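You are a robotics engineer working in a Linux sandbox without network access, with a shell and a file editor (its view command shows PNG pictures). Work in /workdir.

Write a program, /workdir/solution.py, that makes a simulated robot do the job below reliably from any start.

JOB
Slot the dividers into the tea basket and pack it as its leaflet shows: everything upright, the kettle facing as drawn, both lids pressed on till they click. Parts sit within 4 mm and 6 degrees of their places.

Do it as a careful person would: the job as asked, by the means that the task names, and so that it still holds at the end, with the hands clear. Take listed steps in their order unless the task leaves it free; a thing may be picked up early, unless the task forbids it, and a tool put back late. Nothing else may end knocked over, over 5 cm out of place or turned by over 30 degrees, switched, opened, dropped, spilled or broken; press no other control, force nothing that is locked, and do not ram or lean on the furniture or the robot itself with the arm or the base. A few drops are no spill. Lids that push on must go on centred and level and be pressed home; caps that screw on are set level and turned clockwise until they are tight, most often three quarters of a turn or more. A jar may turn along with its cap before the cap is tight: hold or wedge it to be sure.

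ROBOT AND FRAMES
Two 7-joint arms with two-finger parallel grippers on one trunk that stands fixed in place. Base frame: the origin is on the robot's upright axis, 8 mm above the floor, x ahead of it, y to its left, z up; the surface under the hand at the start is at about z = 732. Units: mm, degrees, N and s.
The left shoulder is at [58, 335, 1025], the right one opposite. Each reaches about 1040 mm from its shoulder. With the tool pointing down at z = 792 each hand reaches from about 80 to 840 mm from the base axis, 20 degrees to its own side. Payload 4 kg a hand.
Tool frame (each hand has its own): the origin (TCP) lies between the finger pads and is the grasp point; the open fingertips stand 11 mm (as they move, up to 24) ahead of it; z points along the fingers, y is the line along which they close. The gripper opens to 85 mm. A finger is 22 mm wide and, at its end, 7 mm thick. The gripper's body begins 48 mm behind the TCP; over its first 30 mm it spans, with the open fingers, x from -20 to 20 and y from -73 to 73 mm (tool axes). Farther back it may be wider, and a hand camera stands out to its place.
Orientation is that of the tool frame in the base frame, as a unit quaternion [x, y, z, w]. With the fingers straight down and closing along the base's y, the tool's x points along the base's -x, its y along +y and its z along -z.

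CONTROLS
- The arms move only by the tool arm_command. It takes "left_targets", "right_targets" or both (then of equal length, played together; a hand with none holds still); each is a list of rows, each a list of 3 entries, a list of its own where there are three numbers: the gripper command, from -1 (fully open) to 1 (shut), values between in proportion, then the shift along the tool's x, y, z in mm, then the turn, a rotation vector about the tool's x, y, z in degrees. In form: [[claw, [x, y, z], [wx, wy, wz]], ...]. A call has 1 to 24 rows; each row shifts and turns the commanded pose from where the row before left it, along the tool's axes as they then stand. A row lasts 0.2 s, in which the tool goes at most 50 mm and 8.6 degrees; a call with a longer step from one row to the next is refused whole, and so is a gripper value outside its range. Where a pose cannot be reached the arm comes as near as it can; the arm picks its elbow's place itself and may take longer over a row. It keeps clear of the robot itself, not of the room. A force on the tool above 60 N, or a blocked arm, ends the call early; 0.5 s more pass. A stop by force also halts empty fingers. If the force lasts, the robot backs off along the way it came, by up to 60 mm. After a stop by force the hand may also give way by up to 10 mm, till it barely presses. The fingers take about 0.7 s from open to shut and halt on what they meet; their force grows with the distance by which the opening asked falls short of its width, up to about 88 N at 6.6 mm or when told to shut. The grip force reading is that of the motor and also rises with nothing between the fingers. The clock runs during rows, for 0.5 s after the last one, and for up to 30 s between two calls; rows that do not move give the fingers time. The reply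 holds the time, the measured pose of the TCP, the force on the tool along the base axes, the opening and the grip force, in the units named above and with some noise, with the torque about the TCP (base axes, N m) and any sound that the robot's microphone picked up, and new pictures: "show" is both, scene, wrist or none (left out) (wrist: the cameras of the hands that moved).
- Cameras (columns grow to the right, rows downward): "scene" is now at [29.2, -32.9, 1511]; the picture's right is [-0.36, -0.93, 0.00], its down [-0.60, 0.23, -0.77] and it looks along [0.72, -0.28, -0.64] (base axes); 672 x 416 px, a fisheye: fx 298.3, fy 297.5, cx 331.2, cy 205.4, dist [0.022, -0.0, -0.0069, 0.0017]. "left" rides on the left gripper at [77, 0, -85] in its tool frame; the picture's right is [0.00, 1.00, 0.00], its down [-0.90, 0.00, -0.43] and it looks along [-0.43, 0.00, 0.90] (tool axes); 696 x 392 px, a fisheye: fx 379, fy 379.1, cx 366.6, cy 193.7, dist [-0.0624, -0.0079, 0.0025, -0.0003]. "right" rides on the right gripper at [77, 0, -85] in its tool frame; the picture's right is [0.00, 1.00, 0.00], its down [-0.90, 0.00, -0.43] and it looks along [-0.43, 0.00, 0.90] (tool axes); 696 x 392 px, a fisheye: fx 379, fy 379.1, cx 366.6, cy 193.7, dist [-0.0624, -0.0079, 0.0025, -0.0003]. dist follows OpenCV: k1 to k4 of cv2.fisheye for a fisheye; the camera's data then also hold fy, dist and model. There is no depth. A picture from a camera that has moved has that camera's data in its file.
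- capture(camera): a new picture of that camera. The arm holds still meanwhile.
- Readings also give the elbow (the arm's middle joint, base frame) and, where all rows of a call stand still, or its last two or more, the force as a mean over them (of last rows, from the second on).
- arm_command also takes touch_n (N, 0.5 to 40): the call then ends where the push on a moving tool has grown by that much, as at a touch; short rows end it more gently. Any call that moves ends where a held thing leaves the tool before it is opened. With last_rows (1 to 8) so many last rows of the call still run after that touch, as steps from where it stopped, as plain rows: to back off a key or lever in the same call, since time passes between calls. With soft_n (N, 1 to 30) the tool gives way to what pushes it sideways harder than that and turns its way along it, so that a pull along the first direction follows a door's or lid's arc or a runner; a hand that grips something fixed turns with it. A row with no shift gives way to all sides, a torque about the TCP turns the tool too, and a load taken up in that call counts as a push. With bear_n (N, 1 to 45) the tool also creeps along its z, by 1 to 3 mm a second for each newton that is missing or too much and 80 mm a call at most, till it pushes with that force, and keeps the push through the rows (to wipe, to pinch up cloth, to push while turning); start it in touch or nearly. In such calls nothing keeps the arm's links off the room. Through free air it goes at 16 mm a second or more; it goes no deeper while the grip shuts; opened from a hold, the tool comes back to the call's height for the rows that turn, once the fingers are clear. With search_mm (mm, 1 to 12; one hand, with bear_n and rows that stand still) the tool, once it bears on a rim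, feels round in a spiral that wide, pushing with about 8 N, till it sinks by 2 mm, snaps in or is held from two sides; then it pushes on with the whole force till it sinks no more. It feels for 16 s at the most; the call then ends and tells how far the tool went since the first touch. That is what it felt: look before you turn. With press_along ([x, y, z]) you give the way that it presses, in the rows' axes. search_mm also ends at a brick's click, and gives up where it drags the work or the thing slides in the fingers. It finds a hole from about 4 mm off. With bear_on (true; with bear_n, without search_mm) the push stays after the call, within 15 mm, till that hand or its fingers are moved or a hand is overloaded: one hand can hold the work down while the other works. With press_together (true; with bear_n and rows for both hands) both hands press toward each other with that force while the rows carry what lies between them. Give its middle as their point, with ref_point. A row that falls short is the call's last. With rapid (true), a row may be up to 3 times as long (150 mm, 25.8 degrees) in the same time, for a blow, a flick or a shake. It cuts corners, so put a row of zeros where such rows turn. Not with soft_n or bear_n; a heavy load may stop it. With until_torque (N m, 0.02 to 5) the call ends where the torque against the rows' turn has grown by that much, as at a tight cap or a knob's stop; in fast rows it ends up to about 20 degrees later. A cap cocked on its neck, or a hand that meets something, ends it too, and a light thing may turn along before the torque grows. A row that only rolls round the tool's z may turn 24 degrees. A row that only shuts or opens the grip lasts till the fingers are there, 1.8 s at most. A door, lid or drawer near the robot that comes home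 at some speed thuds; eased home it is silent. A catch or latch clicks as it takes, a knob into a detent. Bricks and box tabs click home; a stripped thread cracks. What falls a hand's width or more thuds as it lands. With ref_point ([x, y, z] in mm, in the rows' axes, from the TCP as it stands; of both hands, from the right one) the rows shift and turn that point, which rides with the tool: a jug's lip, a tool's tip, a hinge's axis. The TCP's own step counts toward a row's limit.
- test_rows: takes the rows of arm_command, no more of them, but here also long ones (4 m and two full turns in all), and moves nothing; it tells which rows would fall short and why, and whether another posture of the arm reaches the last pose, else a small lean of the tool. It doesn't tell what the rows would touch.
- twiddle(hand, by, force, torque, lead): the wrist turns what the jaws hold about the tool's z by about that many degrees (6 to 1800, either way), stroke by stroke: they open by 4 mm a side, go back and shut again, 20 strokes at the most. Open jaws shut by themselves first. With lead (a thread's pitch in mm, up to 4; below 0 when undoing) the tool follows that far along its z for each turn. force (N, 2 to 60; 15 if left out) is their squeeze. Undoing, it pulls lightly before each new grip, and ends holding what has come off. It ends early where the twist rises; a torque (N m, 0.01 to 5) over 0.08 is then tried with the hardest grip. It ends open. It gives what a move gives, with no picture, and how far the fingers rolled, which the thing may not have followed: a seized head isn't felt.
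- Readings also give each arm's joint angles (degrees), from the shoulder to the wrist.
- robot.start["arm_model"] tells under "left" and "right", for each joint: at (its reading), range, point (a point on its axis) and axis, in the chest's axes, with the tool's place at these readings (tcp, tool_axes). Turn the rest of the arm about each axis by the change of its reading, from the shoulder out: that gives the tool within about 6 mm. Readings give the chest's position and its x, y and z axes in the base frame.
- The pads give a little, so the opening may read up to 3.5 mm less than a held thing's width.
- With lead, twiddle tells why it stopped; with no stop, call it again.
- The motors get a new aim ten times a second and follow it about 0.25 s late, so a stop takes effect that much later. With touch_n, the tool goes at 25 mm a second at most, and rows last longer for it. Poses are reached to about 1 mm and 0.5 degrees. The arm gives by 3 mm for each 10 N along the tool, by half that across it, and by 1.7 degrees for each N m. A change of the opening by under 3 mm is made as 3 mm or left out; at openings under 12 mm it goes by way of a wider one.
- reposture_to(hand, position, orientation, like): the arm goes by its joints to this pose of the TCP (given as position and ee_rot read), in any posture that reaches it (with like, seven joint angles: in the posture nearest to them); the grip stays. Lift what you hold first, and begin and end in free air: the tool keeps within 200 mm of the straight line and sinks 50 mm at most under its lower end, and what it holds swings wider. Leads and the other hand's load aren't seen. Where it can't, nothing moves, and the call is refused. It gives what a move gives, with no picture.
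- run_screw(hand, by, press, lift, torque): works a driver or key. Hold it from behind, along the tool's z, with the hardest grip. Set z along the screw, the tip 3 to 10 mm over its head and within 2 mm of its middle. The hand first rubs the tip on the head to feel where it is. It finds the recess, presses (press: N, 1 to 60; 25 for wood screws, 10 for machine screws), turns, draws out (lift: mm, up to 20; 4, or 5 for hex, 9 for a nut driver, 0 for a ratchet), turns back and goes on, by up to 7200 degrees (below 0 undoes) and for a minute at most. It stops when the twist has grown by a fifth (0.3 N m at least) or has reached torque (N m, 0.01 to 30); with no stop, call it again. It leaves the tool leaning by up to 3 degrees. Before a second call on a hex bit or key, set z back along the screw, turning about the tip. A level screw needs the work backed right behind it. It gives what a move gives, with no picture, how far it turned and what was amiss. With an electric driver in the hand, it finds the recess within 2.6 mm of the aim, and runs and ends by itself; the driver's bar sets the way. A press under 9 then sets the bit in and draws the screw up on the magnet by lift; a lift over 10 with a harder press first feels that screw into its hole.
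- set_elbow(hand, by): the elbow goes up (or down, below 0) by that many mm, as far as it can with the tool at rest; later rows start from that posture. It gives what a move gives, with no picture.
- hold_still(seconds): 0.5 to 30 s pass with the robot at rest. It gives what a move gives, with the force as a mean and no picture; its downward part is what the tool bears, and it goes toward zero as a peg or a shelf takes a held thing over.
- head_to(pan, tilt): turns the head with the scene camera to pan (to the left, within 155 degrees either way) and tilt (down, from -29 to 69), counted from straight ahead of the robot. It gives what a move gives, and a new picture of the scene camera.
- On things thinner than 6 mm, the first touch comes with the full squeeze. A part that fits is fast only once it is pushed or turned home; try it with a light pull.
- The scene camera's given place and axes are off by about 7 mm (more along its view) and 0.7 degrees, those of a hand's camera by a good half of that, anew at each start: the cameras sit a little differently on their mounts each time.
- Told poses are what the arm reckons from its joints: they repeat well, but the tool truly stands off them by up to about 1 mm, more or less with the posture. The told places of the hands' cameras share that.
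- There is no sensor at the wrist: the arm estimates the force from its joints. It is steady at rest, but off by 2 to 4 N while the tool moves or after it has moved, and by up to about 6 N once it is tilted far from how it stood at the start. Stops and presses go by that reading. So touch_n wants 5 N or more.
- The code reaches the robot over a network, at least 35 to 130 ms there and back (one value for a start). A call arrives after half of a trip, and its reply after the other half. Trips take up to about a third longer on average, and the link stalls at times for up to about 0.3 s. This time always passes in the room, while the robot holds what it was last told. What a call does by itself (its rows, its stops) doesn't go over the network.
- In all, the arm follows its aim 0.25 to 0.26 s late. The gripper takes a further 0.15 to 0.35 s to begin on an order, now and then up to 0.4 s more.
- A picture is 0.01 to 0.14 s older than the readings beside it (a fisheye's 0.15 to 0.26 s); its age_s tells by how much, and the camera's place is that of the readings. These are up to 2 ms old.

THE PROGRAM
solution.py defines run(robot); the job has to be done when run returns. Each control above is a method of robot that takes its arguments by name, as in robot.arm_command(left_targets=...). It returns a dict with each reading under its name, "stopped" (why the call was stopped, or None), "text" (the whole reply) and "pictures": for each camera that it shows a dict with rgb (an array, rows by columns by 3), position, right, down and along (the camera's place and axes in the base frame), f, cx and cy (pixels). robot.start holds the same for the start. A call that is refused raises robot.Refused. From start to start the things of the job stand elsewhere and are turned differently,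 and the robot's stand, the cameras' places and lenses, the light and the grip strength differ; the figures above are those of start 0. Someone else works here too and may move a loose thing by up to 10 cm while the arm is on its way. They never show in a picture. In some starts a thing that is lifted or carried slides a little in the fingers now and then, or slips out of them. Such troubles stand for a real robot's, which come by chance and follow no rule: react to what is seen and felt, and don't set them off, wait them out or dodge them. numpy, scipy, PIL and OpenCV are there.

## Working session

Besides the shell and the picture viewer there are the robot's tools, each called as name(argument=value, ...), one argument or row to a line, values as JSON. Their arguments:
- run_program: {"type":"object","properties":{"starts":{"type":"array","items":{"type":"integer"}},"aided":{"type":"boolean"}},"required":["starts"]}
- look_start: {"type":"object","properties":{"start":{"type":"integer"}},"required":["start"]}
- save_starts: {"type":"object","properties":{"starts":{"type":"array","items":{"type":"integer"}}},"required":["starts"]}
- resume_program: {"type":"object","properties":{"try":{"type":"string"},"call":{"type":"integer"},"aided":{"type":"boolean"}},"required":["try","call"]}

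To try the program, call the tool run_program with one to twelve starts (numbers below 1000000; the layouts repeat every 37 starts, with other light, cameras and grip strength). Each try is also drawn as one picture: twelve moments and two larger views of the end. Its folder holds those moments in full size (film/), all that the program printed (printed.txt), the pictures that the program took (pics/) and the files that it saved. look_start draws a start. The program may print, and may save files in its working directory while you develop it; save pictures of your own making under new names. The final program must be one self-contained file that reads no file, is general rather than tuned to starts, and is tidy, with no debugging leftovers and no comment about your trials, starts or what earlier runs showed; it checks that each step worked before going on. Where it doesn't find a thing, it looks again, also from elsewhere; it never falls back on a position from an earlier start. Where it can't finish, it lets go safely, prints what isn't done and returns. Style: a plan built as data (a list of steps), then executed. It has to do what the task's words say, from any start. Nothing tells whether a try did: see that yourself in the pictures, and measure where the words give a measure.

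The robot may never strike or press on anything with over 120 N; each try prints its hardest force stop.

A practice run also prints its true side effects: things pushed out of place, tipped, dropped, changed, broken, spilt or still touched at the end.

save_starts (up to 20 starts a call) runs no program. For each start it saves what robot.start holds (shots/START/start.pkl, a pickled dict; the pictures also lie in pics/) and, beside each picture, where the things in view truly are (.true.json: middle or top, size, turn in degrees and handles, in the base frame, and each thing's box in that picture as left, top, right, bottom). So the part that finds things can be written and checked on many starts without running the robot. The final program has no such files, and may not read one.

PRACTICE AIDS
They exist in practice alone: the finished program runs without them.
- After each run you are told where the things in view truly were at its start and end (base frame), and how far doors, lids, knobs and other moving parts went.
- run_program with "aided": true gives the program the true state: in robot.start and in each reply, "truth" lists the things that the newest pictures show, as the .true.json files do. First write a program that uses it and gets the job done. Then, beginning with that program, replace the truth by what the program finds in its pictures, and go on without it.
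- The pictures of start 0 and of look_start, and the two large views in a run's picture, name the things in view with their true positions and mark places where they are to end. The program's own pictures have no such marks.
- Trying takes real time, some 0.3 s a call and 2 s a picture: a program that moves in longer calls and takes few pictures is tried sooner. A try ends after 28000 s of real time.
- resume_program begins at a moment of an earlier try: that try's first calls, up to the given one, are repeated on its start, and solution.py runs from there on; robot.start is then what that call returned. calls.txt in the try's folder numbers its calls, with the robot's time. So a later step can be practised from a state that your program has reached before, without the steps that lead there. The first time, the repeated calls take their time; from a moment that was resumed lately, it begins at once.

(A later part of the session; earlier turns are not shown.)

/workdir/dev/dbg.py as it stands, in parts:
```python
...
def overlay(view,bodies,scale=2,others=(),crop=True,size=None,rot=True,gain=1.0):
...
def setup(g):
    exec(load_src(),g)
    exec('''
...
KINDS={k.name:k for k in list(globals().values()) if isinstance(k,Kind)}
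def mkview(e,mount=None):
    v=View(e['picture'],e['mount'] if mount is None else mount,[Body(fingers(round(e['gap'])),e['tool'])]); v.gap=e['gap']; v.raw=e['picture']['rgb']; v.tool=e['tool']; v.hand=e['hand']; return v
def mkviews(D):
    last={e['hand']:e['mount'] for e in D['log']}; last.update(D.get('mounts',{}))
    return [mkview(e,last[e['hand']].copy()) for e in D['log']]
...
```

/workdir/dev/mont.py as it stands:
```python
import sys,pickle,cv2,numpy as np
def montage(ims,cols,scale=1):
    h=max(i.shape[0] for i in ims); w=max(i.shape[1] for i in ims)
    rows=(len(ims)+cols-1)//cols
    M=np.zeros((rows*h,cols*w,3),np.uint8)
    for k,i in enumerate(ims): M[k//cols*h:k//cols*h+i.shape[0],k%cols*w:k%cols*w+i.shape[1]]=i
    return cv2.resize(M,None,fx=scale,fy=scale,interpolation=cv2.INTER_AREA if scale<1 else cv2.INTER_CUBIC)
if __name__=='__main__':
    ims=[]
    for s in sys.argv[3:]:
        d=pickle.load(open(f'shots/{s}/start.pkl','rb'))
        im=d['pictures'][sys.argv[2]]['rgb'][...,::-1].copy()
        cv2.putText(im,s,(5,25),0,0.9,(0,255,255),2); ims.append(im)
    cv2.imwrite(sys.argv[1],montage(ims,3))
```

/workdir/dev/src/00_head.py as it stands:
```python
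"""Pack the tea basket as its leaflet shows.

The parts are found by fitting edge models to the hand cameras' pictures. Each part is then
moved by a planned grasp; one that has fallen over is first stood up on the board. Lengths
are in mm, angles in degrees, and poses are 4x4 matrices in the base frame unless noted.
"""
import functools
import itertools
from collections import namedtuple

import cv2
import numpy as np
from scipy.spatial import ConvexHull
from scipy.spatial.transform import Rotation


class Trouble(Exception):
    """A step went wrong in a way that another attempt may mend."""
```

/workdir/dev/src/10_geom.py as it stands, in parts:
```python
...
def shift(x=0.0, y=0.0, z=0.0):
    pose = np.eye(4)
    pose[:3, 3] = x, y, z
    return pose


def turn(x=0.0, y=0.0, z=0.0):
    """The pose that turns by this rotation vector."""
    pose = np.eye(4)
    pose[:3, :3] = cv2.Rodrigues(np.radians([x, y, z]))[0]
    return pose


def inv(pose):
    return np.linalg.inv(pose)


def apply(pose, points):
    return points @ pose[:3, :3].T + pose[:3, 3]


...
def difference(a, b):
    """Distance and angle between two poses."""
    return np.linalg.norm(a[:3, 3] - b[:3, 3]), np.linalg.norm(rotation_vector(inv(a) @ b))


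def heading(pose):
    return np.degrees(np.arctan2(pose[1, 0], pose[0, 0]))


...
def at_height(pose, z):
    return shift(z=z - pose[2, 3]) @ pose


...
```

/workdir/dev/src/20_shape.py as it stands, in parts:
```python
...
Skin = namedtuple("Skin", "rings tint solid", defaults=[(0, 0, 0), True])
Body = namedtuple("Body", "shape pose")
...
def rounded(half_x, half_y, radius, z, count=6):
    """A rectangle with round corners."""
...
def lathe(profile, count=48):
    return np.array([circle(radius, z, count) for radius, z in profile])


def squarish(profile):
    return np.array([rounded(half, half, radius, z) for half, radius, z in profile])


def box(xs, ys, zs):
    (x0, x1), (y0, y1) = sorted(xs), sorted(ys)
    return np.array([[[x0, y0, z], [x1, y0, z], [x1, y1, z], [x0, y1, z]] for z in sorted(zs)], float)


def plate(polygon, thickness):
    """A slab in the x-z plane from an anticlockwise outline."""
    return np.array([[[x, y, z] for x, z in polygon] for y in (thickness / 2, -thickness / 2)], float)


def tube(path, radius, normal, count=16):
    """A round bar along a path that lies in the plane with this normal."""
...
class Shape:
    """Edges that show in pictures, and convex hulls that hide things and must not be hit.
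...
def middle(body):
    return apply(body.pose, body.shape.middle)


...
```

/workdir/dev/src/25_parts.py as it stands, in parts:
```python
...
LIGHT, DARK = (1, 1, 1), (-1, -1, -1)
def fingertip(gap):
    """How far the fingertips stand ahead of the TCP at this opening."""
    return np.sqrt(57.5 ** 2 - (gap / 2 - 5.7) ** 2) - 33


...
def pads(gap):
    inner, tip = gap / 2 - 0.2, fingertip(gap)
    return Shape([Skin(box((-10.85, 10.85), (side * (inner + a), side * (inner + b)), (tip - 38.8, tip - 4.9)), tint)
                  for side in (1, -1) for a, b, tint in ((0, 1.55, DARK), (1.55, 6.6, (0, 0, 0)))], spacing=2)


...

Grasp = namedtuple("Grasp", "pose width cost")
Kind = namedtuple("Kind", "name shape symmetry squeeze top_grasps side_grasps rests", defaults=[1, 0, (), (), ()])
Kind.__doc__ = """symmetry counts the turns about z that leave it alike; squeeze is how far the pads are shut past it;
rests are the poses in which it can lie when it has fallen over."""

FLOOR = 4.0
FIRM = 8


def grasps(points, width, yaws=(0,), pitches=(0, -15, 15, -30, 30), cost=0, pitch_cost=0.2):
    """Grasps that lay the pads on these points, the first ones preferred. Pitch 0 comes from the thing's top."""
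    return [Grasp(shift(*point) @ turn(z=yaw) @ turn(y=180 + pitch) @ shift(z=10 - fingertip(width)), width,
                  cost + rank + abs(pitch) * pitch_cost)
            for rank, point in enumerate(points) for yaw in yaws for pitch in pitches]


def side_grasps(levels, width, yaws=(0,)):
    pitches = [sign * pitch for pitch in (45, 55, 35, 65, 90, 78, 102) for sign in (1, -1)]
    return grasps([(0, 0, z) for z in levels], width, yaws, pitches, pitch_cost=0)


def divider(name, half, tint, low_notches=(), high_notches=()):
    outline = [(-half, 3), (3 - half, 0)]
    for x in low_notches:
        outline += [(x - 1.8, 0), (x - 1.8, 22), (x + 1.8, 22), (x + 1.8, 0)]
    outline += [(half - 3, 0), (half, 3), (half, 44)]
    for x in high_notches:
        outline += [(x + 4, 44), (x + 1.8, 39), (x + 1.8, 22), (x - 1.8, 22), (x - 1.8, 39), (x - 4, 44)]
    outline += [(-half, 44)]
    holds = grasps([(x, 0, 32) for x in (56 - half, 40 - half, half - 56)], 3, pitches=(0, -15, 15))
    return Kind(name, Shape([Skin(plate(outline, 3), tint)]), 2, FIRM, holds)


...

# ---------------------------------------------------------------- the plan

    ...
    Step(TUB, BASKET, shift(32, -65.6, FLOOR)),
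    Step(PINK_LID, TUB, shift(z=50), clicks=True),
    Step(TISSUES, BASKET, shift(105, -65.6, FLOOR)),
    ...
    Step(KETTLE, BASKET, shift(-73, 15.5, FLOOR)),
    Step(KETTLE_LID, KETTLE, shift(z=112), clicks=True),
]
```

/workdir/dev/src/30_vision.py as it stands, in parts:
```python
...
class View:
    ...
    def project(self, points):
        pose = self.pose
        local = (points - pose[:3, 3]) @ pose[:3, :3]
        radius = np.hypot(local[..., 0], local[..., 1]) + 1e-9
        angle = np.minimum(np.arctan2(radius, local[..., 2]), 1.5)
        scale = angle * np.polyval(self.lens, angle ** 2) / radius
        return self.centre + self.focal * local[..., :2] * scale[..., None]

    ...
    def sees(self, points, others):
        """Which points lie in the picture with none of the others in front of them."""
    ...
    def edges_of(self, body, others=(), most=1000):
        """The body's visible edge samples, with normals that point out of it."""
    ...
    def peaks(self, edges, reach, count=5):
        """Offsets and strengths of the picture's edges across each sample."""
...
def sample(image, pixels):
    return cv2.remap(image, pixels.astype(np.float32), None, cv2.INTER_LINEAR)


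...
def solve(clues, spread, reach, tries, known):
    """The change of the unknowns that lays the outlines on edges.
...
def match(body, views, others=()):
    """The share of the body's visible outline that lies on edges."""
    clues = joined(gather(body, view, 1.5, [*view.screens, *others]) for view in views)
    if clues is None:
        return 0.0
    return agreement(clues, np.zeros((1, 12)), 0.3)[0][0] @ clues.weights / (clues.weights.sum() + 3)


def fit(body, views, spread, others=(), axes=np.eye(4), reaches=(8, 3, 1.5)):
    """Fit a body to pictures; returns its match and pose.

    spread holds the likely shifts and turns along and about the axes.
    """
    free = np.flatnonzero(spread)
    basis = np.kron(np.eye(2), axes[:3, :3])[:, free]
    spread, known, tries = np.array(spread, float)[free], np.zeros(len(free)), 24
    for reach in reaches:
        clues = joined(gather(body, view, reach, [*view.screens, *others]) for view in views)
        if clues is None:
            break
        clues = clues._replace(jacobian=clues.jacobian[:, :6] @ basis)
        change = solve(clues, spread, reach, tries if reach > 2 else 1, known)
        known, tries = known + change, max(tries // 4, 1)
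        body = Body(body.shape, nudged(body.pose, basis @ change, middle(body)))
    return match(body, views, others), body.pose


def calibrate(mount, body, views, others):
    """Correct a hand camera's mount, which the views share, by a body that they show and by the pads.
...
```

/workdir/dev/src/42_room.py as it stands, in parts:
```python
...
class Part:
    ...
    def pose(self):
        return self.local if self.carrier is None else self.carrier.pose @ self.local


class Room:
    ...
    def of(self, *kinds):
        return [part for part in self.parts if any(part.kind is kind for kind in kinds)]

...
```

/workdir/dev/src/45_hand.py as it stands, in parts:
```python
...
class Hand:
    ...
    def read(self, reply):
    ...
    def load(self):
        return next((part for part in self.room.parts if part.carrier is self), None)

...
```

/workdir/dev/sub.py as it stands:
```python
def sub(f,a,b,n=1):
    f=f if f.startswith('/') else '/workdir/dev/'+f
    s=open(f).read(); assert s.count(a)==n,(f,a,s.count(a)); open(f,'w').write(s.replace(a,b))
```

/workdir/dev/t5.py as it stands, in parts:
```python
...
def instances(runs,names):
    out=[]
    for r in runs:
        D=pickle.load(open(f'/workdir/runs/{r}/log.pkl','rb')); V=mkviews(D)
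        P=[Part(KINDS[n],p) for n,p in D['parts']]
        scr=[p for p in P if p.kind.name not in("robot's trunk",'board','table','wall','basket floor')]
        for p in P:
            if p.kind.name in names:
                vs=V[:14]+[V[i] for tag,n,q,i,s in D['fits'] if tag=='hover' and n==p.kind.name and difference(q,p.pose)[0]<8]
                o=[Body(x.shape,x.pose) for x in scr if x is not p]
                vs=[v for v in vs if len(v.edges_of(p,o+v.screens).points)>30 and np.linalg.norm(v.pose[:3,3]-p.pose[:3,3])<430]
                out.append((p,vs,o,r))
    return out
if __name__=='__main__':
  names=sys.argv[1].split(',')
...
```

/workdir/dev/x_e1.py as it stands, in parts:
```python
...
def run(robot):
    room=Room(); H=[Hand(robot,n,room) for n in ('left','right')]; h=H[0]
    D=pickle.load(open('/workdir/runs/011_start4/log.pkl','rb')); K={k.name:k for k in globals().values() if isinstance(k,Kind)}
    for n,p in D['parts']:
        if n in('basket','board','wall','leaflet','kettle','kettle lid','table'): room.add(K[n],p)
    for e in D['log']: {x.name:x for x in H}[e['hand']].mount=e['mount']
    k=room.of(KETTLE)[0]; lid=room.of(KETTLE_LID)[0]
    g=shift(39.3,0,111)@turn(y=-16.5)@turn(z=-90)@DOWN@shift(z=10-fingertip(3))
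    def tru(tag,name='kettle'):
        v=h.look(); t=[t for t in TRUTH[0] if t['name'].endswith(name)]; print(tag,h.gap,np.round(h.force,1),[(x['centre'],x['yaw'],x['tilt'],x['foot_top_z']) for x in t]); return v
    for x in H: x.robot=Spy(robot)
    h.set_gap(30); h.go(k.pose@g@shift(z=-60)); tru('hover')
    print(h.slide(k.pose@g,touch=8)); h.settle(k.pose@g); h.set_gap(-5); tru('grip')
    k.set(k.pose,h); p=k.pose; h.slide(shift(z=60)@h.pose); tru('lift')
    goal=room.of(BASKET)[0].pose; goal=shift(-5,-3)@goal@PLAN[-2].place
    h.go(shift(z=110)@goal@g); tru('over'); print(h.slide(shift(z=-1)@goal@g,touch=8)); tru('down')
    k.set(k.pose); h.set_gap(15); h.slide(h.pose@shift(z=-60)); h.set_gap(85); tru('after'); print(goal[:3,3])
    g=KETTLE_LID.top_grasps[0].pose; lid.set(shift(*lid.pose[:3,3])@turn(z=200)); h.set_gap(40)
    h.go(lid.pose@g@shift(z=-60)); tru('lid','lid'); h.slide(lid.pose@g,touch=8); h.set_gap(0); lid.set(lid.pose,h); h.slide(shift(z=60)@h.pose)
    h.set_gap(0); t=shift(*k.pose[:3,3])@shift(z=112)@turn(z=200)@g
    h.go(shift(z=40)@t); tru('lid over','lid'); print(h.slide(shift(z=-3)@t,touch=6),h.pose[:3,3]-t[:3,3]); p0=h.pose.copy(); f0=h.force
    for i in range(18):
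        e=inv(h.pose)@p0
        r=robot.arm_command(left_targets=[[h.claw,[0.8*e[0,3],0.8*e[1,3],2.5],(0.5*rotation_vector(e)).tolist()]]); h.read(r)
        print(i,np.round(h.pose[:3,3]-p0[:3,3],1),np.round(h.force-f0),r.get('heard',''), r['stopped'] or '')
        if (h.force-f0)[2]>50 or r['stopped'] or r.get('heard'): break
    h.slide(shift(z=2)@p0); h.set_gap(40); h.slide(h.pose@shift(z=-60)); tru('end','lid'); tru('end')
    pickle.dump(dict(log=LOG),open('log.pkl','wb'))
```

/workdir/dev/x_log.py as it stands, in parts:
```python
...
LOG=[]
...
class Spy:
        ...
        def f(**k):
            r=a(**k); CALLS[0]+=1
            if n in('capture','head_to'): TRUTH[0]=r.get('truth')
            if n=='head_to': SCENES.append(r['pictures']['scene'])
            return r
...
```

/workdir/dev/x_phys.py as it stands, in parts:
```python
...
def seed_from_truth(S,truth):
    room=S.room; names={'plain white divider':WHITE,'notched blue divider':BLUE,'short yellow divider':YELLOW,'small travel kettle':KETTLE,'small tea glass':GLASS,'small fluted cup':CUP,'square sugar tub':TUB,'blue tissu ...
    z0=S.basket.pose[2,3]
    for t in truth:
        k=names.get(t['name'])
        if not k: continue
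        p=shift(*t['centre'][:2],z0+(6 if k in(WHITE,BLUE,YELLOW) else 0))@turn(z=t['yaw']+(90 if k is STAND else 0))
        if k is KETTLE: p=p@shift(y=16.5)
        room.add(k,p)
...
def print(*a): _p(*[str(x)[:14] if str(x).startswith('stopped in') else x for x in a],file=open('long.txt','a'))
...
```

```bash
cd /workdir/dev
python - <<'EOF'
from sub import sub
sub('src/20_shape.py','''def squarish(profile):''','''def lip(radius, z, bead):
    """A round rim."""
    return lathe([(radius + bead * np.sin(a), z - bead * np.cos(a)) for a in np.radians(np.arange(0, 361, 45))])


def squarish(profile):''')
EOF
cat > bundle.py <<'EOF'
from dbg import *
from scipy.spatial import cKDTree
setup(globals())
def m_basket(p):
    hx,hy,r,h,t,bx,by,a,b,c,d,e,hz,hr,az=p; purple=(-0.2,-0.8,1)
    wall=np.array([rounded(bx-t,by-t,r-t,0),rounded(bx,by,r,0),rounded(hx,hy,r,h),rounded(hx-t,hy-t,r-t,h)])
    handle=tube([(143,-a,az),(b,-c,hz),(d,-e,hz),(d,e,hz),(b,c,hz),(143,a,az)],hr,(0,0,1))
    half=[box((140,143),(-96,96),(0,53)),box((-139,139),(97,100),(0,53)),handle[:2],handle[1:5],handle[4:]]
    return Shape([Skin(x,purple,False) for x in (wall,handle,apply(turn(z=180),handle))],half+[apply(turn(z=180),s) for s in half],spacing=4)
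def m_cup(p): return Shape([Skin(lathe([(p[0],0),(p[1],10),(p[2],22),(p[3],36),(p[4],56),(p[5],p[6])]),LIGHT),Skin(lip(p[5],p[6],p[7]),LIGHT)])
def m_glass(p): return Shape([Skin(lathe([(15,p[5]),(p[0],p[5]),(p[1],81)]),solid=False),Skin(lip(*p[2:5]),DARK,False)],[lathe([(20.5,0),(28,84)])],clear=True)
def m_tub(p): return Shape([Skin(squarish([(p[0],p[1],p[5]),(p[2],p[3],p[4])]),LIGHT)])
def m_pink(p): return Shape([Skin(squarish([(p[4],p[1],p[3]),(p[0],p[1],p[2])]),(1,-0.3,0))])
def m_tis(p): return Shape([Skin(box((-p[0],p[0]),(-p[1],p[1]),(p[3],p[2])))])
def m_klid(p): return Shape([Skin(lathe([(p[0],p[1]),(p[0],p[2]),(17,17.3)]),DARK),Skin(lathe([(p[3],17.3),(p[3],p[4]-1),(p[3]-1,p[4])],24),DARK),Skin(lathe([(32,0),(32,p[1])]),DARK)])
def m_kettle(p):
    body=lathe([(p[0],0),(p[1],8),(p[2],30),(p[3],55),(p[4],80),(p[5],103),(p[6],p[7])])
    y,zt,hr,zb=p[9:13]
    path=[(-46.5,zt-1.5),(-68,zt),(y+8.4,zt-2),(y+2,zt-7),(y,zt-14),(y,zb+14),(y+2,zb+7),(y+8.4,zb+2),(-71,zb),(-57,zb-5)]
    handle=tube([(0,a,b) for a,b in path],hr,(1,0,0))
    spout=np.array([[(-0.2,44,88),(0.2,44,88),(0,47,88)],[(-p[13],35,p[15]),(p[13],35,p[15]),(0,p[14],p[15])]])
    return Shape([Skin(body),Skin(lip(p[6],p[7],p[8]),LIGHT),Skin(handle,DARK,False),Skin(spout)],[handle[:2],handle[1:5],handle[4:6],handle[5:9],handle[8:]],spacing=4)
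def m_div(tint):
    return lambda p: Shape([Skin(shiftz(plate([(-p[0],3),(3-p[0],0),(p[0]-3,0),(p[0],3),(p[0],p[1]),(-p[0],p[1])],p[2]),6),tint)])
def shiftz(a,z): return a+[0,0,z]
def m_pads(p,gap):
    inner,tip=gap/2+p[0],fingertip(gap)
    return Shape([Skin(box((-p[1],p[1]),(s*(inner+a),s*(inner+b)),(tip-p[2],tip-p[3])),t) for s in(1,-1) for a,b,t in((0,p[4],DARK),(p[4],p[5],(0,0,0)))],spacing=2)
M={'purple tea basket':(m_basket,[143,100,12.4,53.01,3,143,100,56.4,161.7,42.6,163.7,36.6,53,3,49.2]),
'small fluted cup':(m_cup,[17.4,24.8,27.3,27.6,26.3,26.7,64.6,1.6]),
'small tea glass':(m_glass,[20.8,27.8,26.7,83.5,1.2,0]),
'square sugar tub':(m_tub,[21.9,9.5,24.5,10.7,60.8,0]),
'pink tub lid':(m_pink,[27.8,12.4,12.5,0,27.8]),
'blue tissue pack':(m_tis,[25.6,13.8,80,0]),
'black kettle lid':(m_klid,[38.5,8.5,11.2,9.4,32.3]),
'small travel kettle':(m_kettle,[48.3,49.3,51.5,51.2,47.5,42.6,36.4,119.8,1.0,-86.4,110,7.2,26,16,62.5,120]),
'plain white divider':(m_div(LIGHT),[96.4,44,3]),'notched blue divider':(m_div((-1,0,1)),[96.4,44,3]),'short yellow divider':(m_div((1,1,-1)),[70.3,44,3]),
'pads':(None,[-0.2,10.85,38.8,4.9,1.55,6.6])}
TH={k:np.array(v[1],float) for k,v in M.items()}; TH0={k:v.copy() for k,v in TH.items()}
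OFF=dict(zip(TH,np.cumsum([0]+[len(v) for v in TH.values()]))); NT=sum(len(v) for v in TH.values())
def build(f,p):
    sh=f(p); d=[]
    for k in range(len(p)):
        for eps in (1e-3,-1e-3):
            q=p.copy(); q[k]+=eps; s=f(q)
            if len(s.points)==len(sh.points): d.append((s.points-sh.points)/eps); break
        else: d.append(0*sh.points)
    sh.d=np.stack(d,2); sh.d[np.abs(sh.d)>5]=0; sh.tree=cKDTree(sh.points); return sh
RUNS=sorted(glob.glob('/workdir/runs/015_*'))+['/workdir/runs/011_start1','/workdir/runs/011_start4']
STATE={}
def first_truth(D):
    T=[]
    for e in D['log'][:14]:
        for t in e['truth'] or []:
            if not any(t['name']==u['name'] and np.linalg.norm(np.subtract(t['centre'],u['centre']))<5 for u in T): T.append(t)
    return T
if __name__=='__main__':
 for it in range(int(sys.argv[1])):
    SH={k:build(M[k][0],TH[k]) for k in M if k!='pads'}; padc={}
    G=np.zeros((NT,NT)); g=np.zeros(NT); log=[]
    for r in RUNS:
        D=pickle.load(open(r+'/log.pkl','rb')); hov=[i for tag,n,q,i,s in D.get('fits',[]) if tag=='hover']
        n0=14 if hov else len(D['log']); keep=list(range(n0))+hov; allv=D['log']; T=first_truth(D); D['log']=[allv[i] for i in keep]; V=mkviews(D)
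        if r not in STATE:
            up=[t for t in T if t['name'] in M and t['tilt']<2]
            z0=np.mean([t['foot_top_z'][0] for t in up if 'divider' not in t['name']]+[t['centre'][2]-t['size'][2]/2-(6 if 'divider' in t['name'] else 0) for t in up])
            I=[[t['name'],shift(*t['centre'][:2],z0)@turn(z=t['yaw'])@shift(y=16.5*('travel' in t['name']))] for t in up]
            STATE[r]=dict(I=I,mount={v.hand:v.mount for v in V},known=np.zeros(13+3*len(I)+3*len(V)),vs=np.zeros((len(V),3)))
        S=STATE[r]; I=S['I']; NL=13+3*len(I)+3*len(V)
        sig=np.r_[([5]*3+[1]*3)*2,0.3,np.tile([0.4,0.4,0.5],len(I)),[0.35]*(3*len(V))]
        for v in V: v.mount=S['mount'][v.hand]; v.told0=v.told
        for inner in range(3 if it==0 else 1):
            B=[Body(SH[n],p) for n,p in I]; H=np.zeros((NL+NT,NL+NT)); h=np.zeros(NL+NT); mer={}
            for vi,v in enumerate(V):
                v.told=shift(*S['vs'][vi])@v.told0
                gp=round(v.gap,1)
                if gp not in padc: padc[gp]=build(lambda p:m_pads(p,gp),TH['pads'])
                for bi,(n,b) in enumerate([(n,b) for (n,_),b in zip(I,B)]+[('pads',Body(padc[gp],shift(*S['vs'][vi])@v.tool))]):
                    if vi>=n0 and n!='pads' and np.linalg.norm(apply(inv(v.tool),b.pose[:3,3])[:2])>(90 if 'travel' in n else 50 if 'divider' in n else 12): continue
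                    if vi>=n0 and n!='pads' and not any(t['name']==n and np.linalg.norm(t['centre'][:2]-middle(b)[:2])<6 for t in allv[keep[vi]]['truth']): continue
                    if np.linalg.norm(v.pose[:3,3]-b.pose[:3,3])>430: continue
                    e=v.edges_of(b,[] if n=='pads' else v.screens+[x for x in B if x is not b])
                    if len(e.points)<10: continue
                    off,st=v.peaks(e,3); wd=[1.6,1.1,0.9][min(inner+it,2)]; m=st*np.exp(-0.5*(off/wd)**2); k=m.argmax(1); ar=np.arange(len(k)); m=m[ar,k]; off=off[ar,k]
                    a=mer.setdefault(n,[0,0]); a[0]+=m@e.weights; a[1]+=e.weights.sum()
                    J=np.zeros((len(k),NL+NT)); ax,eye=v.pose[:3,:3],v.pose[:3,3]; o=6*(v.hand=='right')
                    J[:,o:o+3]=-e.gains@ax; J[:,o+3:o+6]=-np.radians(np.cross(e.points-eye,e.gains))@ax
                    if n!='pads':
                        J[:,12]=e.gains[:,2]; J[:,13+3*bi:15+3*bi]=e.gains[:,:2]; J[:,15+3*bi]=np.radians(np.cross(e.points-b.pose[:3,3],e.gains))[:,2]
                        c=13+3*len(I)+3*vi; J[:,c:c+3]=-e.gains
                    idx=b.shape.tree.query(apply(inv(b.pose),e.points))[1]
                    J[:,NL+OFF[n]:NL+OFF[n]+len(TH[n])]=np.einsum('ni,nik->nk',e.gains@b.pose[:3,:3],b.shape.d[idx])
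                    w=m*e.weights*(3 if vi>=n0 else 1); H+=J.T@(J*w[:,None]); h+=J.T@(w*off)
            A=H[:NL,:NL]+np.diag(sig**-2.); bl=h[:NL]-S['known']/sig**2; x=np.linalg.solve(A,bl); S['known']+=x
            for o,hn in((0,'left'),(6,'right')): S['mount'][hn][:]=S['mount'][hn]@shift(*x[o:o+3])@turn(*x[o+3:o+6])
            for bi in range(len(I)): I[bi][1]=shift(x[13+3*bi],x[14+3*bi],x[12])@I[bi][1]@turn(z=x[15+3*bi])
            S['vs']+=x[13+3*len(I):].reshape(-1,3)
        C=H[NL:,:NL]; G+=H[NL:,NL:]-C@np.linalg.solve(A,C.T); g+=h[NL:]-C@x; log.append({k:a/b for k,(a,b) in mer.items()})
    cur=np.concatenate([TH[k]-TH0[k] for k in TH]); x=np.linalg.solve(G+np.eye(NT)/0.5**2,g-cur/0.25)*1.3
    for k in TH: TH[k]+=x[OFF[k]:OFF[k]+len(TH[k])]
    print(it,'step %.2f'%np.abs(x).max(),np.array([np.mean([l[k] for l in log if k in l]) for k in TH]),flush=True)
 for k in TH: print(k,TH[k].round(1).tolist())
 print('z0',np.array([S['known'][12] for S in STATE.values()]),'view rms',np.std(np.vstack([S['vs'] for S in STATE.values()]),0))
 pickle.dump((TH,STATE),open('bundle.pkl','wb'))
EOF
time python bundle.py 8
```

```text
0 step 1.96 [0.81 0.66 0.58 0.66 0.68 0.63 0.38 0.41 0.66 0.6  0.64 0.47]
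1 step 0.79 [0.81 0.67 0.59 0.69 0.71 0.67 0.41 0.52 0.69 0.64 0.68 0.39]
2 step 0.60 [0.83 0.73 0.6  0.69 0.69 0.65 0.4  0.52 0.68 0.63 0.66 0.41]
3 step 0.71 [0.83 0.73 0.6  0.68 0.69 0.65 0.41 0.52 0.68 0.63 0.66 0.46]
4 step 0.59 [0.83 0.73 0.6  0.69 0.69 0.65 0.41 0.53 0.68 0.63 0.66 0.47]
5 step 0.25 [0.83 0.73 0.6  0.69 0.69 0.65 0.41 0.55 0.68 0.63 0.66 0.49]
6 step 0.15 [0.83 0.73 0.6  0.69 0.69 0.65 0.41 0.53 0.68 0.63 0.66 0.49]
7 step 0.04 [0.83 0.73 0.6  0.69 0.69 0.65 0.41 0.53 0.68 0.63 0.66 0.49]
purple tea basket [143.0, 100.1, 12.7, 52.1, 3.0, 142.6, 99.4, 56.4, 160.2, 43.8, 163.5, 36.8, 52.6, 2.9, 48.4]
small fluted cup [16.6, 24.6, 27.5, 27.3, 25.8, 26.6, 66.1, 1.6]
small tea glass [20.8, 28.4, 26.8, 84.0, 1.2, 1.6]
square sugar tub [22.2, 9.2, 24.7, 11.4, 60.7, 1.5]
pink tub lid [27.8, 12.6, 12.3, 0.3, 27.6]
blue tissue pack [25.6, 13.9, 79.5, 0.8]
black kettle lid [38.4, 6.1, 11.2, 9.1, 31.9]
small travel kettle [49.9, 49.5, 51.9, 51.2, 47.6, 42.3, 36.8, 121.2, 1.0, -86.0, 109.3, 7.1, 25.6, 16.2, 63.7, 118.9]
plain white divider [96.2, 44.0, 3.3]
notched blue divider [96.2, 43.7, 3.4]
short yellow divider [70.3, 43.7, 3.4]
pads [-0.0, 10.9, 38.0, 0.8, 1.5, 6.6]
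z0 [ 0.42  0.4  -0.34  0.06  0.18  0.04 -0.37  0.26  0.23 -0.04  0.61  0.38] view rms [0.28 0.33 0.32]
real	0m42.005s
user	1m12.144s
sys	0m1.152s
```

```bash
cd /workdir/dev; cat > t7.py <<'EOF'
from bundle import *
TH,ST=pickle.load(open('bundle.pkl','rb')); ims=[]
for r,i in (('015_start3',1),('015_start8',7),('011_start1',31)):
    r='/workdir/runs/'+r; D=pickle.load(open(r+'/log.pkl','rb')); e=D['log'][i]; v=mkview(e,ST[r]['mount'][e['hand']])
    p=m_pads(TH['pads'],v.gap); p.points[p.points[:,1]<0]=p.points[p.points[:,1]>0][0]
    a=overlay(v,[Body(p,v.tool)],size=400,gain=2); ims.append(a)
for r,i in (('011_start1',62),('011_start4',62),('015_start3',3)):
    r='/workdir/runs/'+r; D=pickle.load(open(r+'/log.pkl','rb')); e=D['log'][i]; v=mkview(e,ST[r]['mount'][e['hand']])
    q=[p for n,p in ST[r]['I'] if 'kettle lid' in n][0]
    ims.append(overlay(v,[Body(m_klid(TH['black kettle lid']),q)],size=400,gain=2))
cv2.imwrite('/workdir/v/a.png',montage(ims,3,1))
EOF
python t7.py
```

```text
(no output)
```

View /workdir/v/a.png

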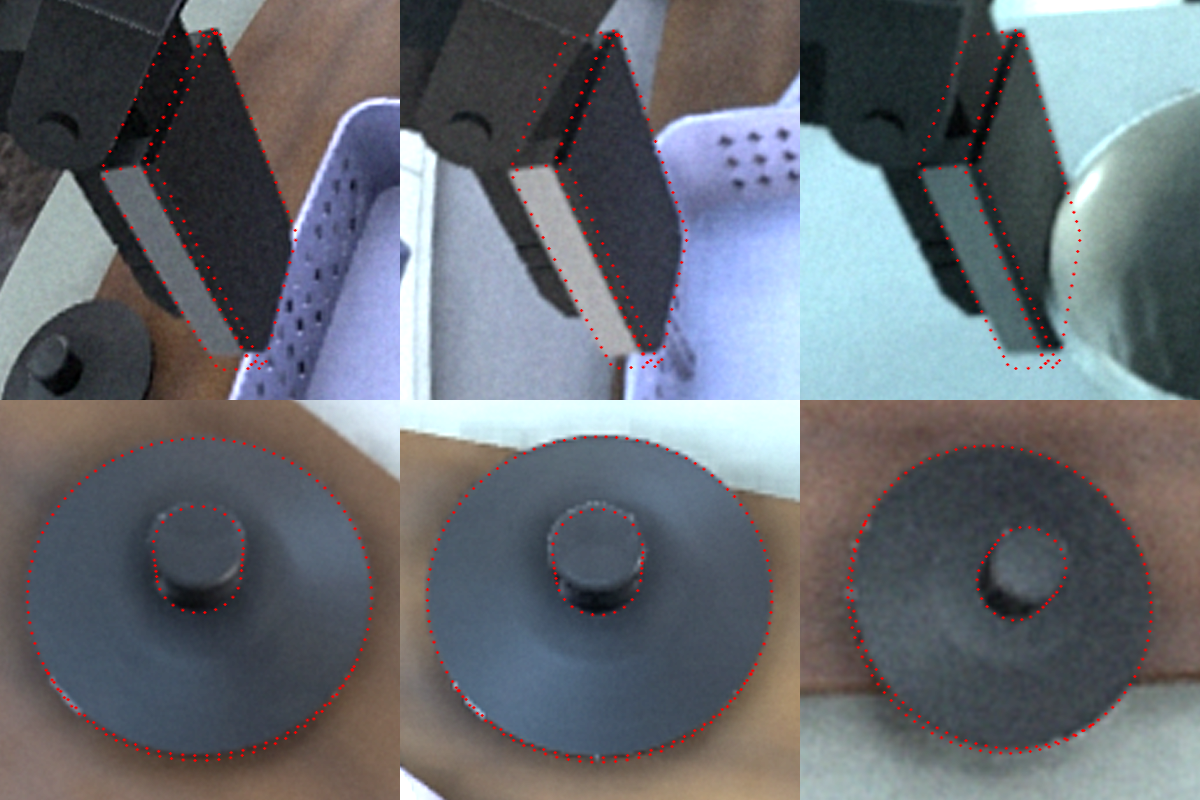

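```bash
cd /workdir/dev; python - <<'EOF'
from sub import sub
sub('bundle.py',"(tip-p[2],tip-p[3])","(tip-p[2],tip-p[2]+33.7)")
sub('bundle.py',"[-0.2,10.85,38.8,4.9,1.55,6.6]","[-0.1,10.85,38.4,4.9,1.55,6.6]")
sub('bundle.py',"(17,17.3)]),DARK),Skin(lathe([(p[3],17.3),(p[3],p[4]-1),(p[3]-1,p[4])],24),DARK),Skin(lathe([(32,0),(32,p[1])]),DARK)]","(17,17.3)]),(-1,-.3,.3)),Skin(lathe([(8,17.3),(p[3],p[5]),(p[3],p[4]-1),(p[3]-1,p[4])],24)),Skin(lathe([(32,0),(32,p[1])]),(-1,-.3,.3))]")
sub('bundle.py',"[38.5,8.5,11.2,9.4,32.3]","[38.5,8.5,11.2,9.9,32.3,27]")
EOF
python bundle.py 8 | tail -14
```

```text
7 step 0.17 [0.83 0.73 0.6  0.68 0.69 0.65 0.41 0.55 0.68 0.63 0.66 0.47]
purple tea basket [143.0, 100.1, 12.7, 52.2, 3.0, 142.6, 99.4, 56.4, 160.1, 43.8, 163.5, 36.8, 52.6, 2.9, 48.4]
small fluted cup [16.6, 24.6, 27.5, 27.3, 25.8, 26.6, 66.1, 1.6]
small tea glass [20.8, 28.3, 26.8, 84.0, 1.2, 1.6]
square sugar tub [22.2, 9.2, 24.7, 11.4, 60.7, 1.5]
pink tub lid [27.8, 12.6, 12.4, 0.3, 27.6]
blue tissue pack [25.6, 13.9, 79.5, 0.8]
black kettle lid [38.4, 7.2, 11.1, 9.9, 32.1, 27.0]
small travel kettle [49.9, 49.5, 51.9, 51.2, 47.5, 42.3, 36.8, 121.0, 1.0, -86.0, 109.3, 7.1, 25.6, 16.2, 63.7, 119.0]
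plain white divider [96.1, 43.9, 3.3]
notched blue divider [96.1, 43.6, 3.4]
short yellow divider [70.2, 43.7, 3.4]
pads [-0.1, 10.9, 37.9, 4.9, 1.5, 6.6]
z0 [ 0.26  0.2  -0.49 -0.1   0.01 -0.12 -0.54  0.07  0.07 -0.23  0.44  0.22] view rms [0.28 0.34 0.32]
```

```bash
cd /workdir/dev; python - <<'EOF'
from sub import sub
P='src/25_parts.py'
sub('src/00_head.py',"from collections import namedtuple\n","from collections import namedtuple\nfrom dataclasses import dataclass\n")
sub(P,"inner, tip = gap / 2 - 0.2, fingertip(gap)","inner, tip = gap / 2 - 0.1, fingertip(gap)")
sub(P,"(-10.85, 10.85)","(-10.9, 10.9)"); sub(P,"(tip - 38.8, tip - 4.9)","(tip - 37.9, tip - 4.2)")
sub(P,"((0, 1.55, DARK), (1.55, 6.6, (0, 0, 0)))","((0, 1.5, DARK), (1.5, 6.6, (0, 0, 0)))")
s=open(P).read()
a=s.index('Grasp = namedtuple'); b=s.index('def grasps(')
s=s[:a]+'''Grasp = namedtuple("Grasp", "pose width cost")

FLOOR = 4.0
STAND_FLOOR = 6.0
FIRM = 8


@dataclass(eq=False)
class Kind:
    name: str
    shape: Shape
    symmetry: int = 1           # turns about z that leave it alike
    squeeze: float = 0          # how far the pads are shut past its width
    top_grasps: tuple = ()
    side_grasps: tuple = ()
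    rests: tuple = ()           # how it can lie when it has fallen over
    hue: tuple = None           # logarithms of its red and its blue over its green
    clarity: float = 0.65       # how well its outline usually matches a picture


'''+s[b:]
a=s.index('def divider('); b=s.index('# ---------------------------------------------------------------- the plan')
s=s[:a]+'''def rim_grasps(radius, z, slope, width):
    """Pinches of an open vessel's wall, on its two sides."""
    return [Grasp(turn(z=side) @ shift(radius, 0, z) @ turn(y=-slope) @ hold.pose, width, abs(side % 180) / 20)
            for side in (0, 180, -20, 200, 20, 160) for hold in grasps([(0, 0, 0)], width, (90, -90), (0,))]


def divider(name, half, tint, hue, low_notches=(), high_notches=()):
    outline = [(-half, 3), (3 - half, 0)]
    for x in low_notches:
        outline += [(x - 1.8, 0), (x - 1.8, 22), (x + 1.8, 22), (x + 1.8, 0)]
    outline += [(half - 3, 0), (half, 3), (half, 43.8)]
    for x in high_notches:
        outline += [(x + 4, 43.8), (x + 1.8, 39), (x + 1.8, 22), (x - 1.8, 22), (x - 1.8, 39), (x - 4, 43.8)]
    outline += [(-half, 43.8)]
    holds = grasps([(x, 0, 32) for x in (56 - half, 40 - half, half - 56)], 3, pitches=(0, -15, 15))
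    return Kind(name, Shape([Skin(plate(outline, 3.3), tint)]), 2, FIRM, holds, hue=hue)


def basket_shape():
    purple = (-0.2, -0.8, 1)
    wall = np.array([rounded(139.6, 96.4, 9.7, 0), rounded(142.6, 99.4, 12.7, 0),
                     rounded(143, 100.1, 12.7, 52.2), rounded(140, 97.1, 9.7, 52.2)])
    handle = tube([(143, -56.4, 48.4), (160.1, -43.8, 52.6), (163.5, -36.8, 52.6),
                   (163.5, 36.8, 52.6), (160.1, 43.8, 52.6), (143, 56.4, 48.4)], 2.9, (0, 0, 1))
    half = [box((140, 143), (-96, 96), (0, 52.5)), box((-139, 139), (97, 100), (0, 52.5)),
            handle[:2], handle[1:5], handle[4:]]
    return Shape([Skin(rings, purple, False) for rings in (wall, handle, apply(turn(z=180), handle))],
                 half + [apply(turn(z=180), solid) for solid in half], spacing=4)


def ribs_shape():
    """The slots that only the basket's end with the small cells has."""
    slots = [shift(68.5, 97), shift(68.5, -97) @ turn(z=180),
             shift(140, 32.7) @ turn(z=-90), shift(140, -32.7) @ turn(z=-90)]
    return Shape([Skin(apply(slot, box((2 * side, 4 * side), (-5, 0), (FLOOR, 42))))
                  for slot in slots for side in (1, -1)])


def cup_shape():
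    body = lathe([(16.6, 0), (24.6, 10), (27.5, 22), (27.3, 36), (25.8, 56), (26.6, 66.1)])
    return Shape([Skin(body, LIGHT), Skin(lip(26.6, 66.1, 1.6), LIGHT)])


def glass_shape():
    return Shape([Skin(lathe([(15, 1.6), (20.8, 1.6), (28.3, 81)]), solid=False), Skin(lip(26.8, 84, 1.2), DARK, False)],
                 [lathe([(20.8, 0), (28.3, 84)])], clear=True)


def kettle_shape():
    body = lathe([(49.7, 0), (51.9, 30), (51.2, 55), (47.5, 80), (42.3, 103), (36.8, 121)])
    path = [(-46.5, 107.8), (-68, 109.3), (-77.6, 107.3), (-84, 102.3), (-86, 95.3),
            (-86, 39.6), (-84, 32.6), (-77.6, 27.6), (-71, 25.6), (-57, 20.6)]
    handle = tube([(0, y, z) for y, z in path], 7.1, (1, 0, 0))
    spout = np.array([[(-0.2, 44, 88), (0.2, 44, 88), (0, 47, 88)], [(-16.2, 35, 119), (16.2, 35, 119), (0, 63.7, 119)]])
    return Shape([Skin(body), Skin(lip(36.8, 121, 1), LIGHT), Skin(handle, DARK, False), Skin(spout)],
                 [handle[:2], handle[1:5], handle[4:6], handle[5:9], handle[8:]], spacing=4)


def kettle_lid_shape():
    slate = (-1, -0.3, 0.3)
    return Shape([Skin(lathe([(38.4, 7.2), (38.4, 11.1), (17, 17.3)]), slate), Skin(lathe([(32, 0), (32, 7.2)]), slate),
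                  Skin(lathe([(8, 17.3), (9.9, 27), (9.9, 31.1), (8.9, 32.1)], 24))])


BASKET = Kind("basket", basket_shape(), clarity=0.8)
RIBS = ribs_shape()
BOARD = Kind("board", Shape([Skin(box((-430, 430), (-160, 160), (-10, 0)), (1, -0.5, -0.5))], spacing=10))
TABLE = Kind("table", Shape([Skin(box((-2000, 2000), (-2000, 2000), (-100, -10)))], spacing=4000))
BASKET_FLOOR = Kind("basket floor", Shape([Skin(box((-140, 140), (-97, 97), (0, FLOOR)))], spacing=300))
SUPPORTS = (TABLE, BOARD, BASKET_FLOOR)
WALL = Kind("wall", Shape([Skin(plate([(0, -11), (1, -11), (1, -10), (0, -10)], 460), solid=False)],
                          [box((0, 300), (-1500, 1500), (-100, 1500))], clear=True, spacing=10))
LEAFLET = Kind("leaflet", Shape([Skin(apply(turn(x=-27), box((-210, 210), (0, 3), (1, 297))), LIGHT)], spacing=10))
TRUNK = Kind("robot's trunk", Shape([Skin(box((-200, 120), (-270, 270), (0, 1090)))], spacing=2000))
STAND = Kind("divider stand", Shape([Skin(box((-40, 40), (-63, 63), (0, 18)))]))
WHITE = divider("white divider", 96.2, LIGHT, (0, 0))
BLUE = divider("blue divider", 96.2, (-1, 0, 1), (-0.7, 0.35), high_notches=(32.7, -32.7))
YELLOW = divider("yellow divider", 70.2, (1, 1, -1), (0.1, -0.9), low_notches=(0,))
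DIVIDERS = (WHITE, BLUE, YELLOW)
CUP = Kind("cup", cup_shape(), 24, 3.5, grasps([(0, 0, 58), (0, 0, 62)], 55), side_grasps((38, 46), 55),
           [turn(y=90)], (0, 0))
GLASS = Kind("glass", glass_shape(), 24, 3.5, grasps([(0, 0, 72), (0, 0, 78)], 55), side_grasps((48, 58), 51),
             [turn(y=85)], clarity=0.55)
TUB = Kind("sugar tub", Shape([Skin(squarish([(18, 6, 0), (22.2, 9.2, 1.5), (24.7, 11.4, 60.7)]), LIGHT)]), 4, 3.5,
           grasps([(0, 0, 57)], 49), side_grasps((34, 42), 47.5), [turn(y=87.7)], (0, 0))
PINK_LID = Kind("pink lid", Shape([Skin(squarish([(27.7, 12.6, 0), (27.8, 12.6, 12.4)]), (1, -0.3, 0))]), 4, 4,
                grasps([(0, 0, 12.5), (0, 0, 15)], 56), hue=(0.5, 0.1))
TISSUES = Kind("tissue pack", Shape([Skin(box((-25.6, 25.6), (-13.9, 13.9), (0, 79.5)))]), 2, 2,
               grasps([(0, 0, 66), (0, 0, 74)], 28) + grasps([(0, 0, 70)], 52, (90,), cost=2),
               side_grasps((44, 54), 52, (90,)) + side_grasps((44, 54), 28), [turn(x=90), turn(y=90)], (-0.8, 0.45))
KETTLE = Kind("kettle", kettle_shape(), 1, 12, rim_grasps(37.3, 111, 12, 5), clarity=0.55)
KETTLE_LID = Kind("kettle lid", kettle_lid_shape(), 24, 6, grasps([(0, 0, 29.5)], 19), hue=(0, 0.1), clarity=0.42)


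'''+s[b:]
s=s.replace("shift(z=50), clicks","shift(z=52.4), clicks").replace("shift(z=112), clicks","shift(z=114), clicks")
open(P,'w').write(s)
sub('src/42_room.py',"if any(part.kind is kind for kind in kinds)]","if part.kind in kinds]")
sub('src/30_vision.py','''def fit(body, views''','''def colours(points, views, others):
    """What the three nearest views show at these points."""
    views = sorted(views, key=lambda view: np.linalg.norm(view.pose[:3, 3] - points[0]))
    seen = [(view, points[view.sees(points, [*view.screens, *others])]) for view in views]
    found = [sample(view.rgb, view.project(at)[None])[0] for view, at in seen if len(at) > len(points) / 4]
    return np.vstack([np.empty((0, 3)), *found[:3]]) + 4


def hue(body, views, others=()):
    """Logarithms of a body's red and blue over its green."""
    rgb = colours(apply(body.pose, 0.8 * body.shape.cloud + 0.2 * body.shape.middle), views, others)
    return np.median(np.log(rgb[:, ::2] / rgb[:, 1:2]), 0) if len(rgb) else np.full(2, np.inf)


def fit(body, views''')
EOF
cat >> dbg.py <<'EOF'
NAMES={'plain white divider':'white divider','notched blue divider':'blue divider','short yellow divider':'yellow divider','small travel kettle':'kettle','small tea glass':'glass','small fluted cup':'cup','square sugar tub':'sugar tub','blue tissue pack':'tissue pack','black kettle lid':'kettle lid','pink tub lid':'pink lid','purple tea basket':'basket','wooden packing board':'board','divider stand':'divider stand','tea basket leaflet':'leaflet'}
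def first_truth(D,n=14):
    T=[]
    for e in D['log'][:n]:
        for t in e.get('truth') or []:
            if t['name'] in NAMES and not any(t['name']==u['name'] and np.linalg.norm(np.subtract(t['centre'],u['centre']))<5 for u in T): T.append(dict(t,kind=NAMES[t['name']]))
    return T
EOF
cat > t8.py <<'EOF'
from dbg import *
setup(globals())
H={}
for r in sorted(glob.glob('/workdir/runs/015_*'))+['/workdir/runs/011_start1','/workdir/runs/011_start4']:
    D=pickle.load(open(r+'/log.pkl','rb')); T=first_truth(D); D['log']=D['log'][:14]; V=mkviews(D); P=dict(D['parts'][::-1]); o=[r[-7:]]
    tb=[t for t in T if t['kind']=='basket'][0]; cal=[]
    for hn in('left','right'):
        vs=[v for v in V if v.hand==hn]; m=np.eye(4)
        for v in vs: v.mount=m
        q=calibrate(m,Body(BASKET.shape,shift(2,-2,3)@P['basket']),vs[:3],()); cal+=vs[:3]
        o.append(np.r_[q[:3,3]-tb['centre']+[0,0,28.3]].round(1).tolist()); o.append('%.2f'%min(match(Body(BASKET.shape,q),[v]) for v in vs[:3]))
    b=Body(BASKET.shape,q)
    o.append('ribs %.2f %.2f'%tuple(match(Body(RIBS,q@turn(z=a)),cal,[b]) for a in(0,180)))
    tt=[t for t in T if t['kind']=='board'][0]; s,bq=fit(Body(BOARD.shape,at_height(P['board'],q[2,3])),V,(5,5,0,0,0,1),[b]); o.append(('board %.2f'%s,(bq[:2,3]-tt['centre'][:2]).round(1).tolist()))
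    s,lq=fit(Body(LEAFLET.shape,P['leaflet']),V,(10,10,0,0,0,2),[b],reaches=(20,8,3)); o.append('leaf %.2f %.0f'%(s,difference(lq,P['leaflet'])[0]))
    s,wq=fit(Body(WALL.shape,P['wall']),V,(8,0,0,0,0,2),[b],axes=bq,reaches=(16,6,3)); l=inv(bq)@wq; o.append('wall %.2f %.0f u%.0f y%.0f'%(s,(inv(P['wall'])@wq)[0,3],l[0,3],heading(l)))
    print(*o)
    B=[(t['kind'],Body(KINDS[t['kind']].shape,shift(*t['centre'][:2],t['foot_top_z'][0])@turn(z=t['yaw'])@shift(y=16.5*(t['kind']=='kettle')))) for t in T if t['tilt']<2 and t['kind'] not in('board','leaflet','divider stand')]
    for n,x in B: H.setdefault(n,[]).append(np.r_[hue(x,V,[b] if n!='basket' else [])])
for n in H: print(n,np.min(H[n],0),np.median(H[n],0),np.max(H[n],0))
EOF
python t8.py
```

```text
_start0 [-0.7, 0.5, -0.1] 0.78 [-0.2, 0.2, -0.4] 0.84 ribs 0.35 0.06 ('board 0.45', [-0.1, -0.3]) leaf 0.73 1 wall 0.55 -0 u593 y-0
start10 [0.1, -1.1, 0.4] 0.80 [1.2, -1.2, 1.0] 0.79 ribs 0.32 0.06 ('board 0.39', [0.0, -1.1]) leaf 0.66 2 wall 0.41 3 u639 y-1
start14 [-0.1, -0.4, -0.6] 0.72 [-0.5, -0.3, -0.3] 0.81 ribs 0.31 0.06 ('board 0.48', [0.9, 0.0]) leaf 0.75 2 wall 0.60 -5 u594 y0
start23 [-0.5, 0.3, -1.4] 0.82 [-0.3, 0.7, -0.2] 0.83 ribs 0.31 0.06 ('board 0.42', [0.0, 0.6]) leaf 0.60 14 wall 0.50 -0 u608 y-0
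start27 [0.4, 0.1, 0.7] 0.75 [0.2, 0.4, -0.0] 0.81 ribs 0.07 0.31 ('board 0.39', [-0.2, 0.1]) leaf 0.77 14 wall 0.15 -16 u622 y-8
_start3 [0.6, 0.6, 0.2] 0.75 [0.5, 0.6, 0.0] 0.77 ribs 0.33 0.05 ('board 0.41', [0.7, 0.4]) leaf 0.65 15 wall 0.40 2 u607 y-0
start31 [-0.1, -0.2, -0.7] 0.74 [-0.6, 1.0, -0.6] 0.76 ribs 0.32 0.06 ('board 0.42', [-0.5, 1.0]) leaf 0.73 10 wall 0.70 -3 u635 y-4
_start5 [-0.1, 0.2, 0.5] 0.77 [-0.4, 0.3, 0.1] 0.83 ribs 0.33 0.06 ('board 0.45', [-0.7, 0.8]) leaf 0.70 10 wall 0.26 -3 u634 y-4
_start6 [0.1, -0.1, -0.4] 0.76 [-0.2, -1.5, -0.5] 0.72 ribs 0.34 0.06 ('board 0.50', [-0.3, -1.3]) leaf 0.69 8 wall 0.45 -1 u602 y-1
_start8 [0.2, 0.2, -0.5] 0.82 [0.9, 0.2, 0.3] 0.81 ribs 0.30 0.07 ('board 0.40', [0.7, -0.1]) leaf 0.58 10 wall 0.60 7 u610 y-1
_start1 [0.6, -1.9, 1.0] 0.74 [0.1, -0.4, 1.3] 0.79 ribs 0.27 0.07 ('board 0.46', [-0.1, 0.4]) leaf 0.63 13 wall 0.43 -17 u611 y-2
_start4 [0.7, -0.0, -0.4] 0.82 [0.1, -0.0, 0.1] 0.85 ribs 0.35 0.07 ('board 0.53', [0.5, 0.7]) leaf 0.17 7 wall 0.69 -15 u612 y-3
basket [-0.25  0.27] [-0.15  0.36] [-0.07  0.48]
yellow divider [-0.01 -0.96] [ 0.08 -0.71] [ 0.31 -0.45]
blue divider [-0.55  0.22] [-0.41  0.34] [-0.25  0.39]
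white divider [-0.12 -0.07] [-0.06  0.02] [0.04 0.08]
kettle [-0.18  0.04] [-0.12  0.12] [-0.01  0.22]
glass [-0.15 -0.03] [-0.03  0.03] [0.05 0.13]
cup [-0.19 -0.01] [-0.09  0.04] [-0.03  0.14]
sugar tub [-0.16 -0.02] [-0.07  0.01] [-0.02  0.1 ]
kettle lid [-0.25  0.03] [-0.17  0.16] [-0.12  0.19]
pink lid [0.27 0.1 ] [0.35 0.2 ] [0.45 0.29]
tissue pack [-0.87  0.33] [-0.76  0.45] [-0.59  0.6 ]
```

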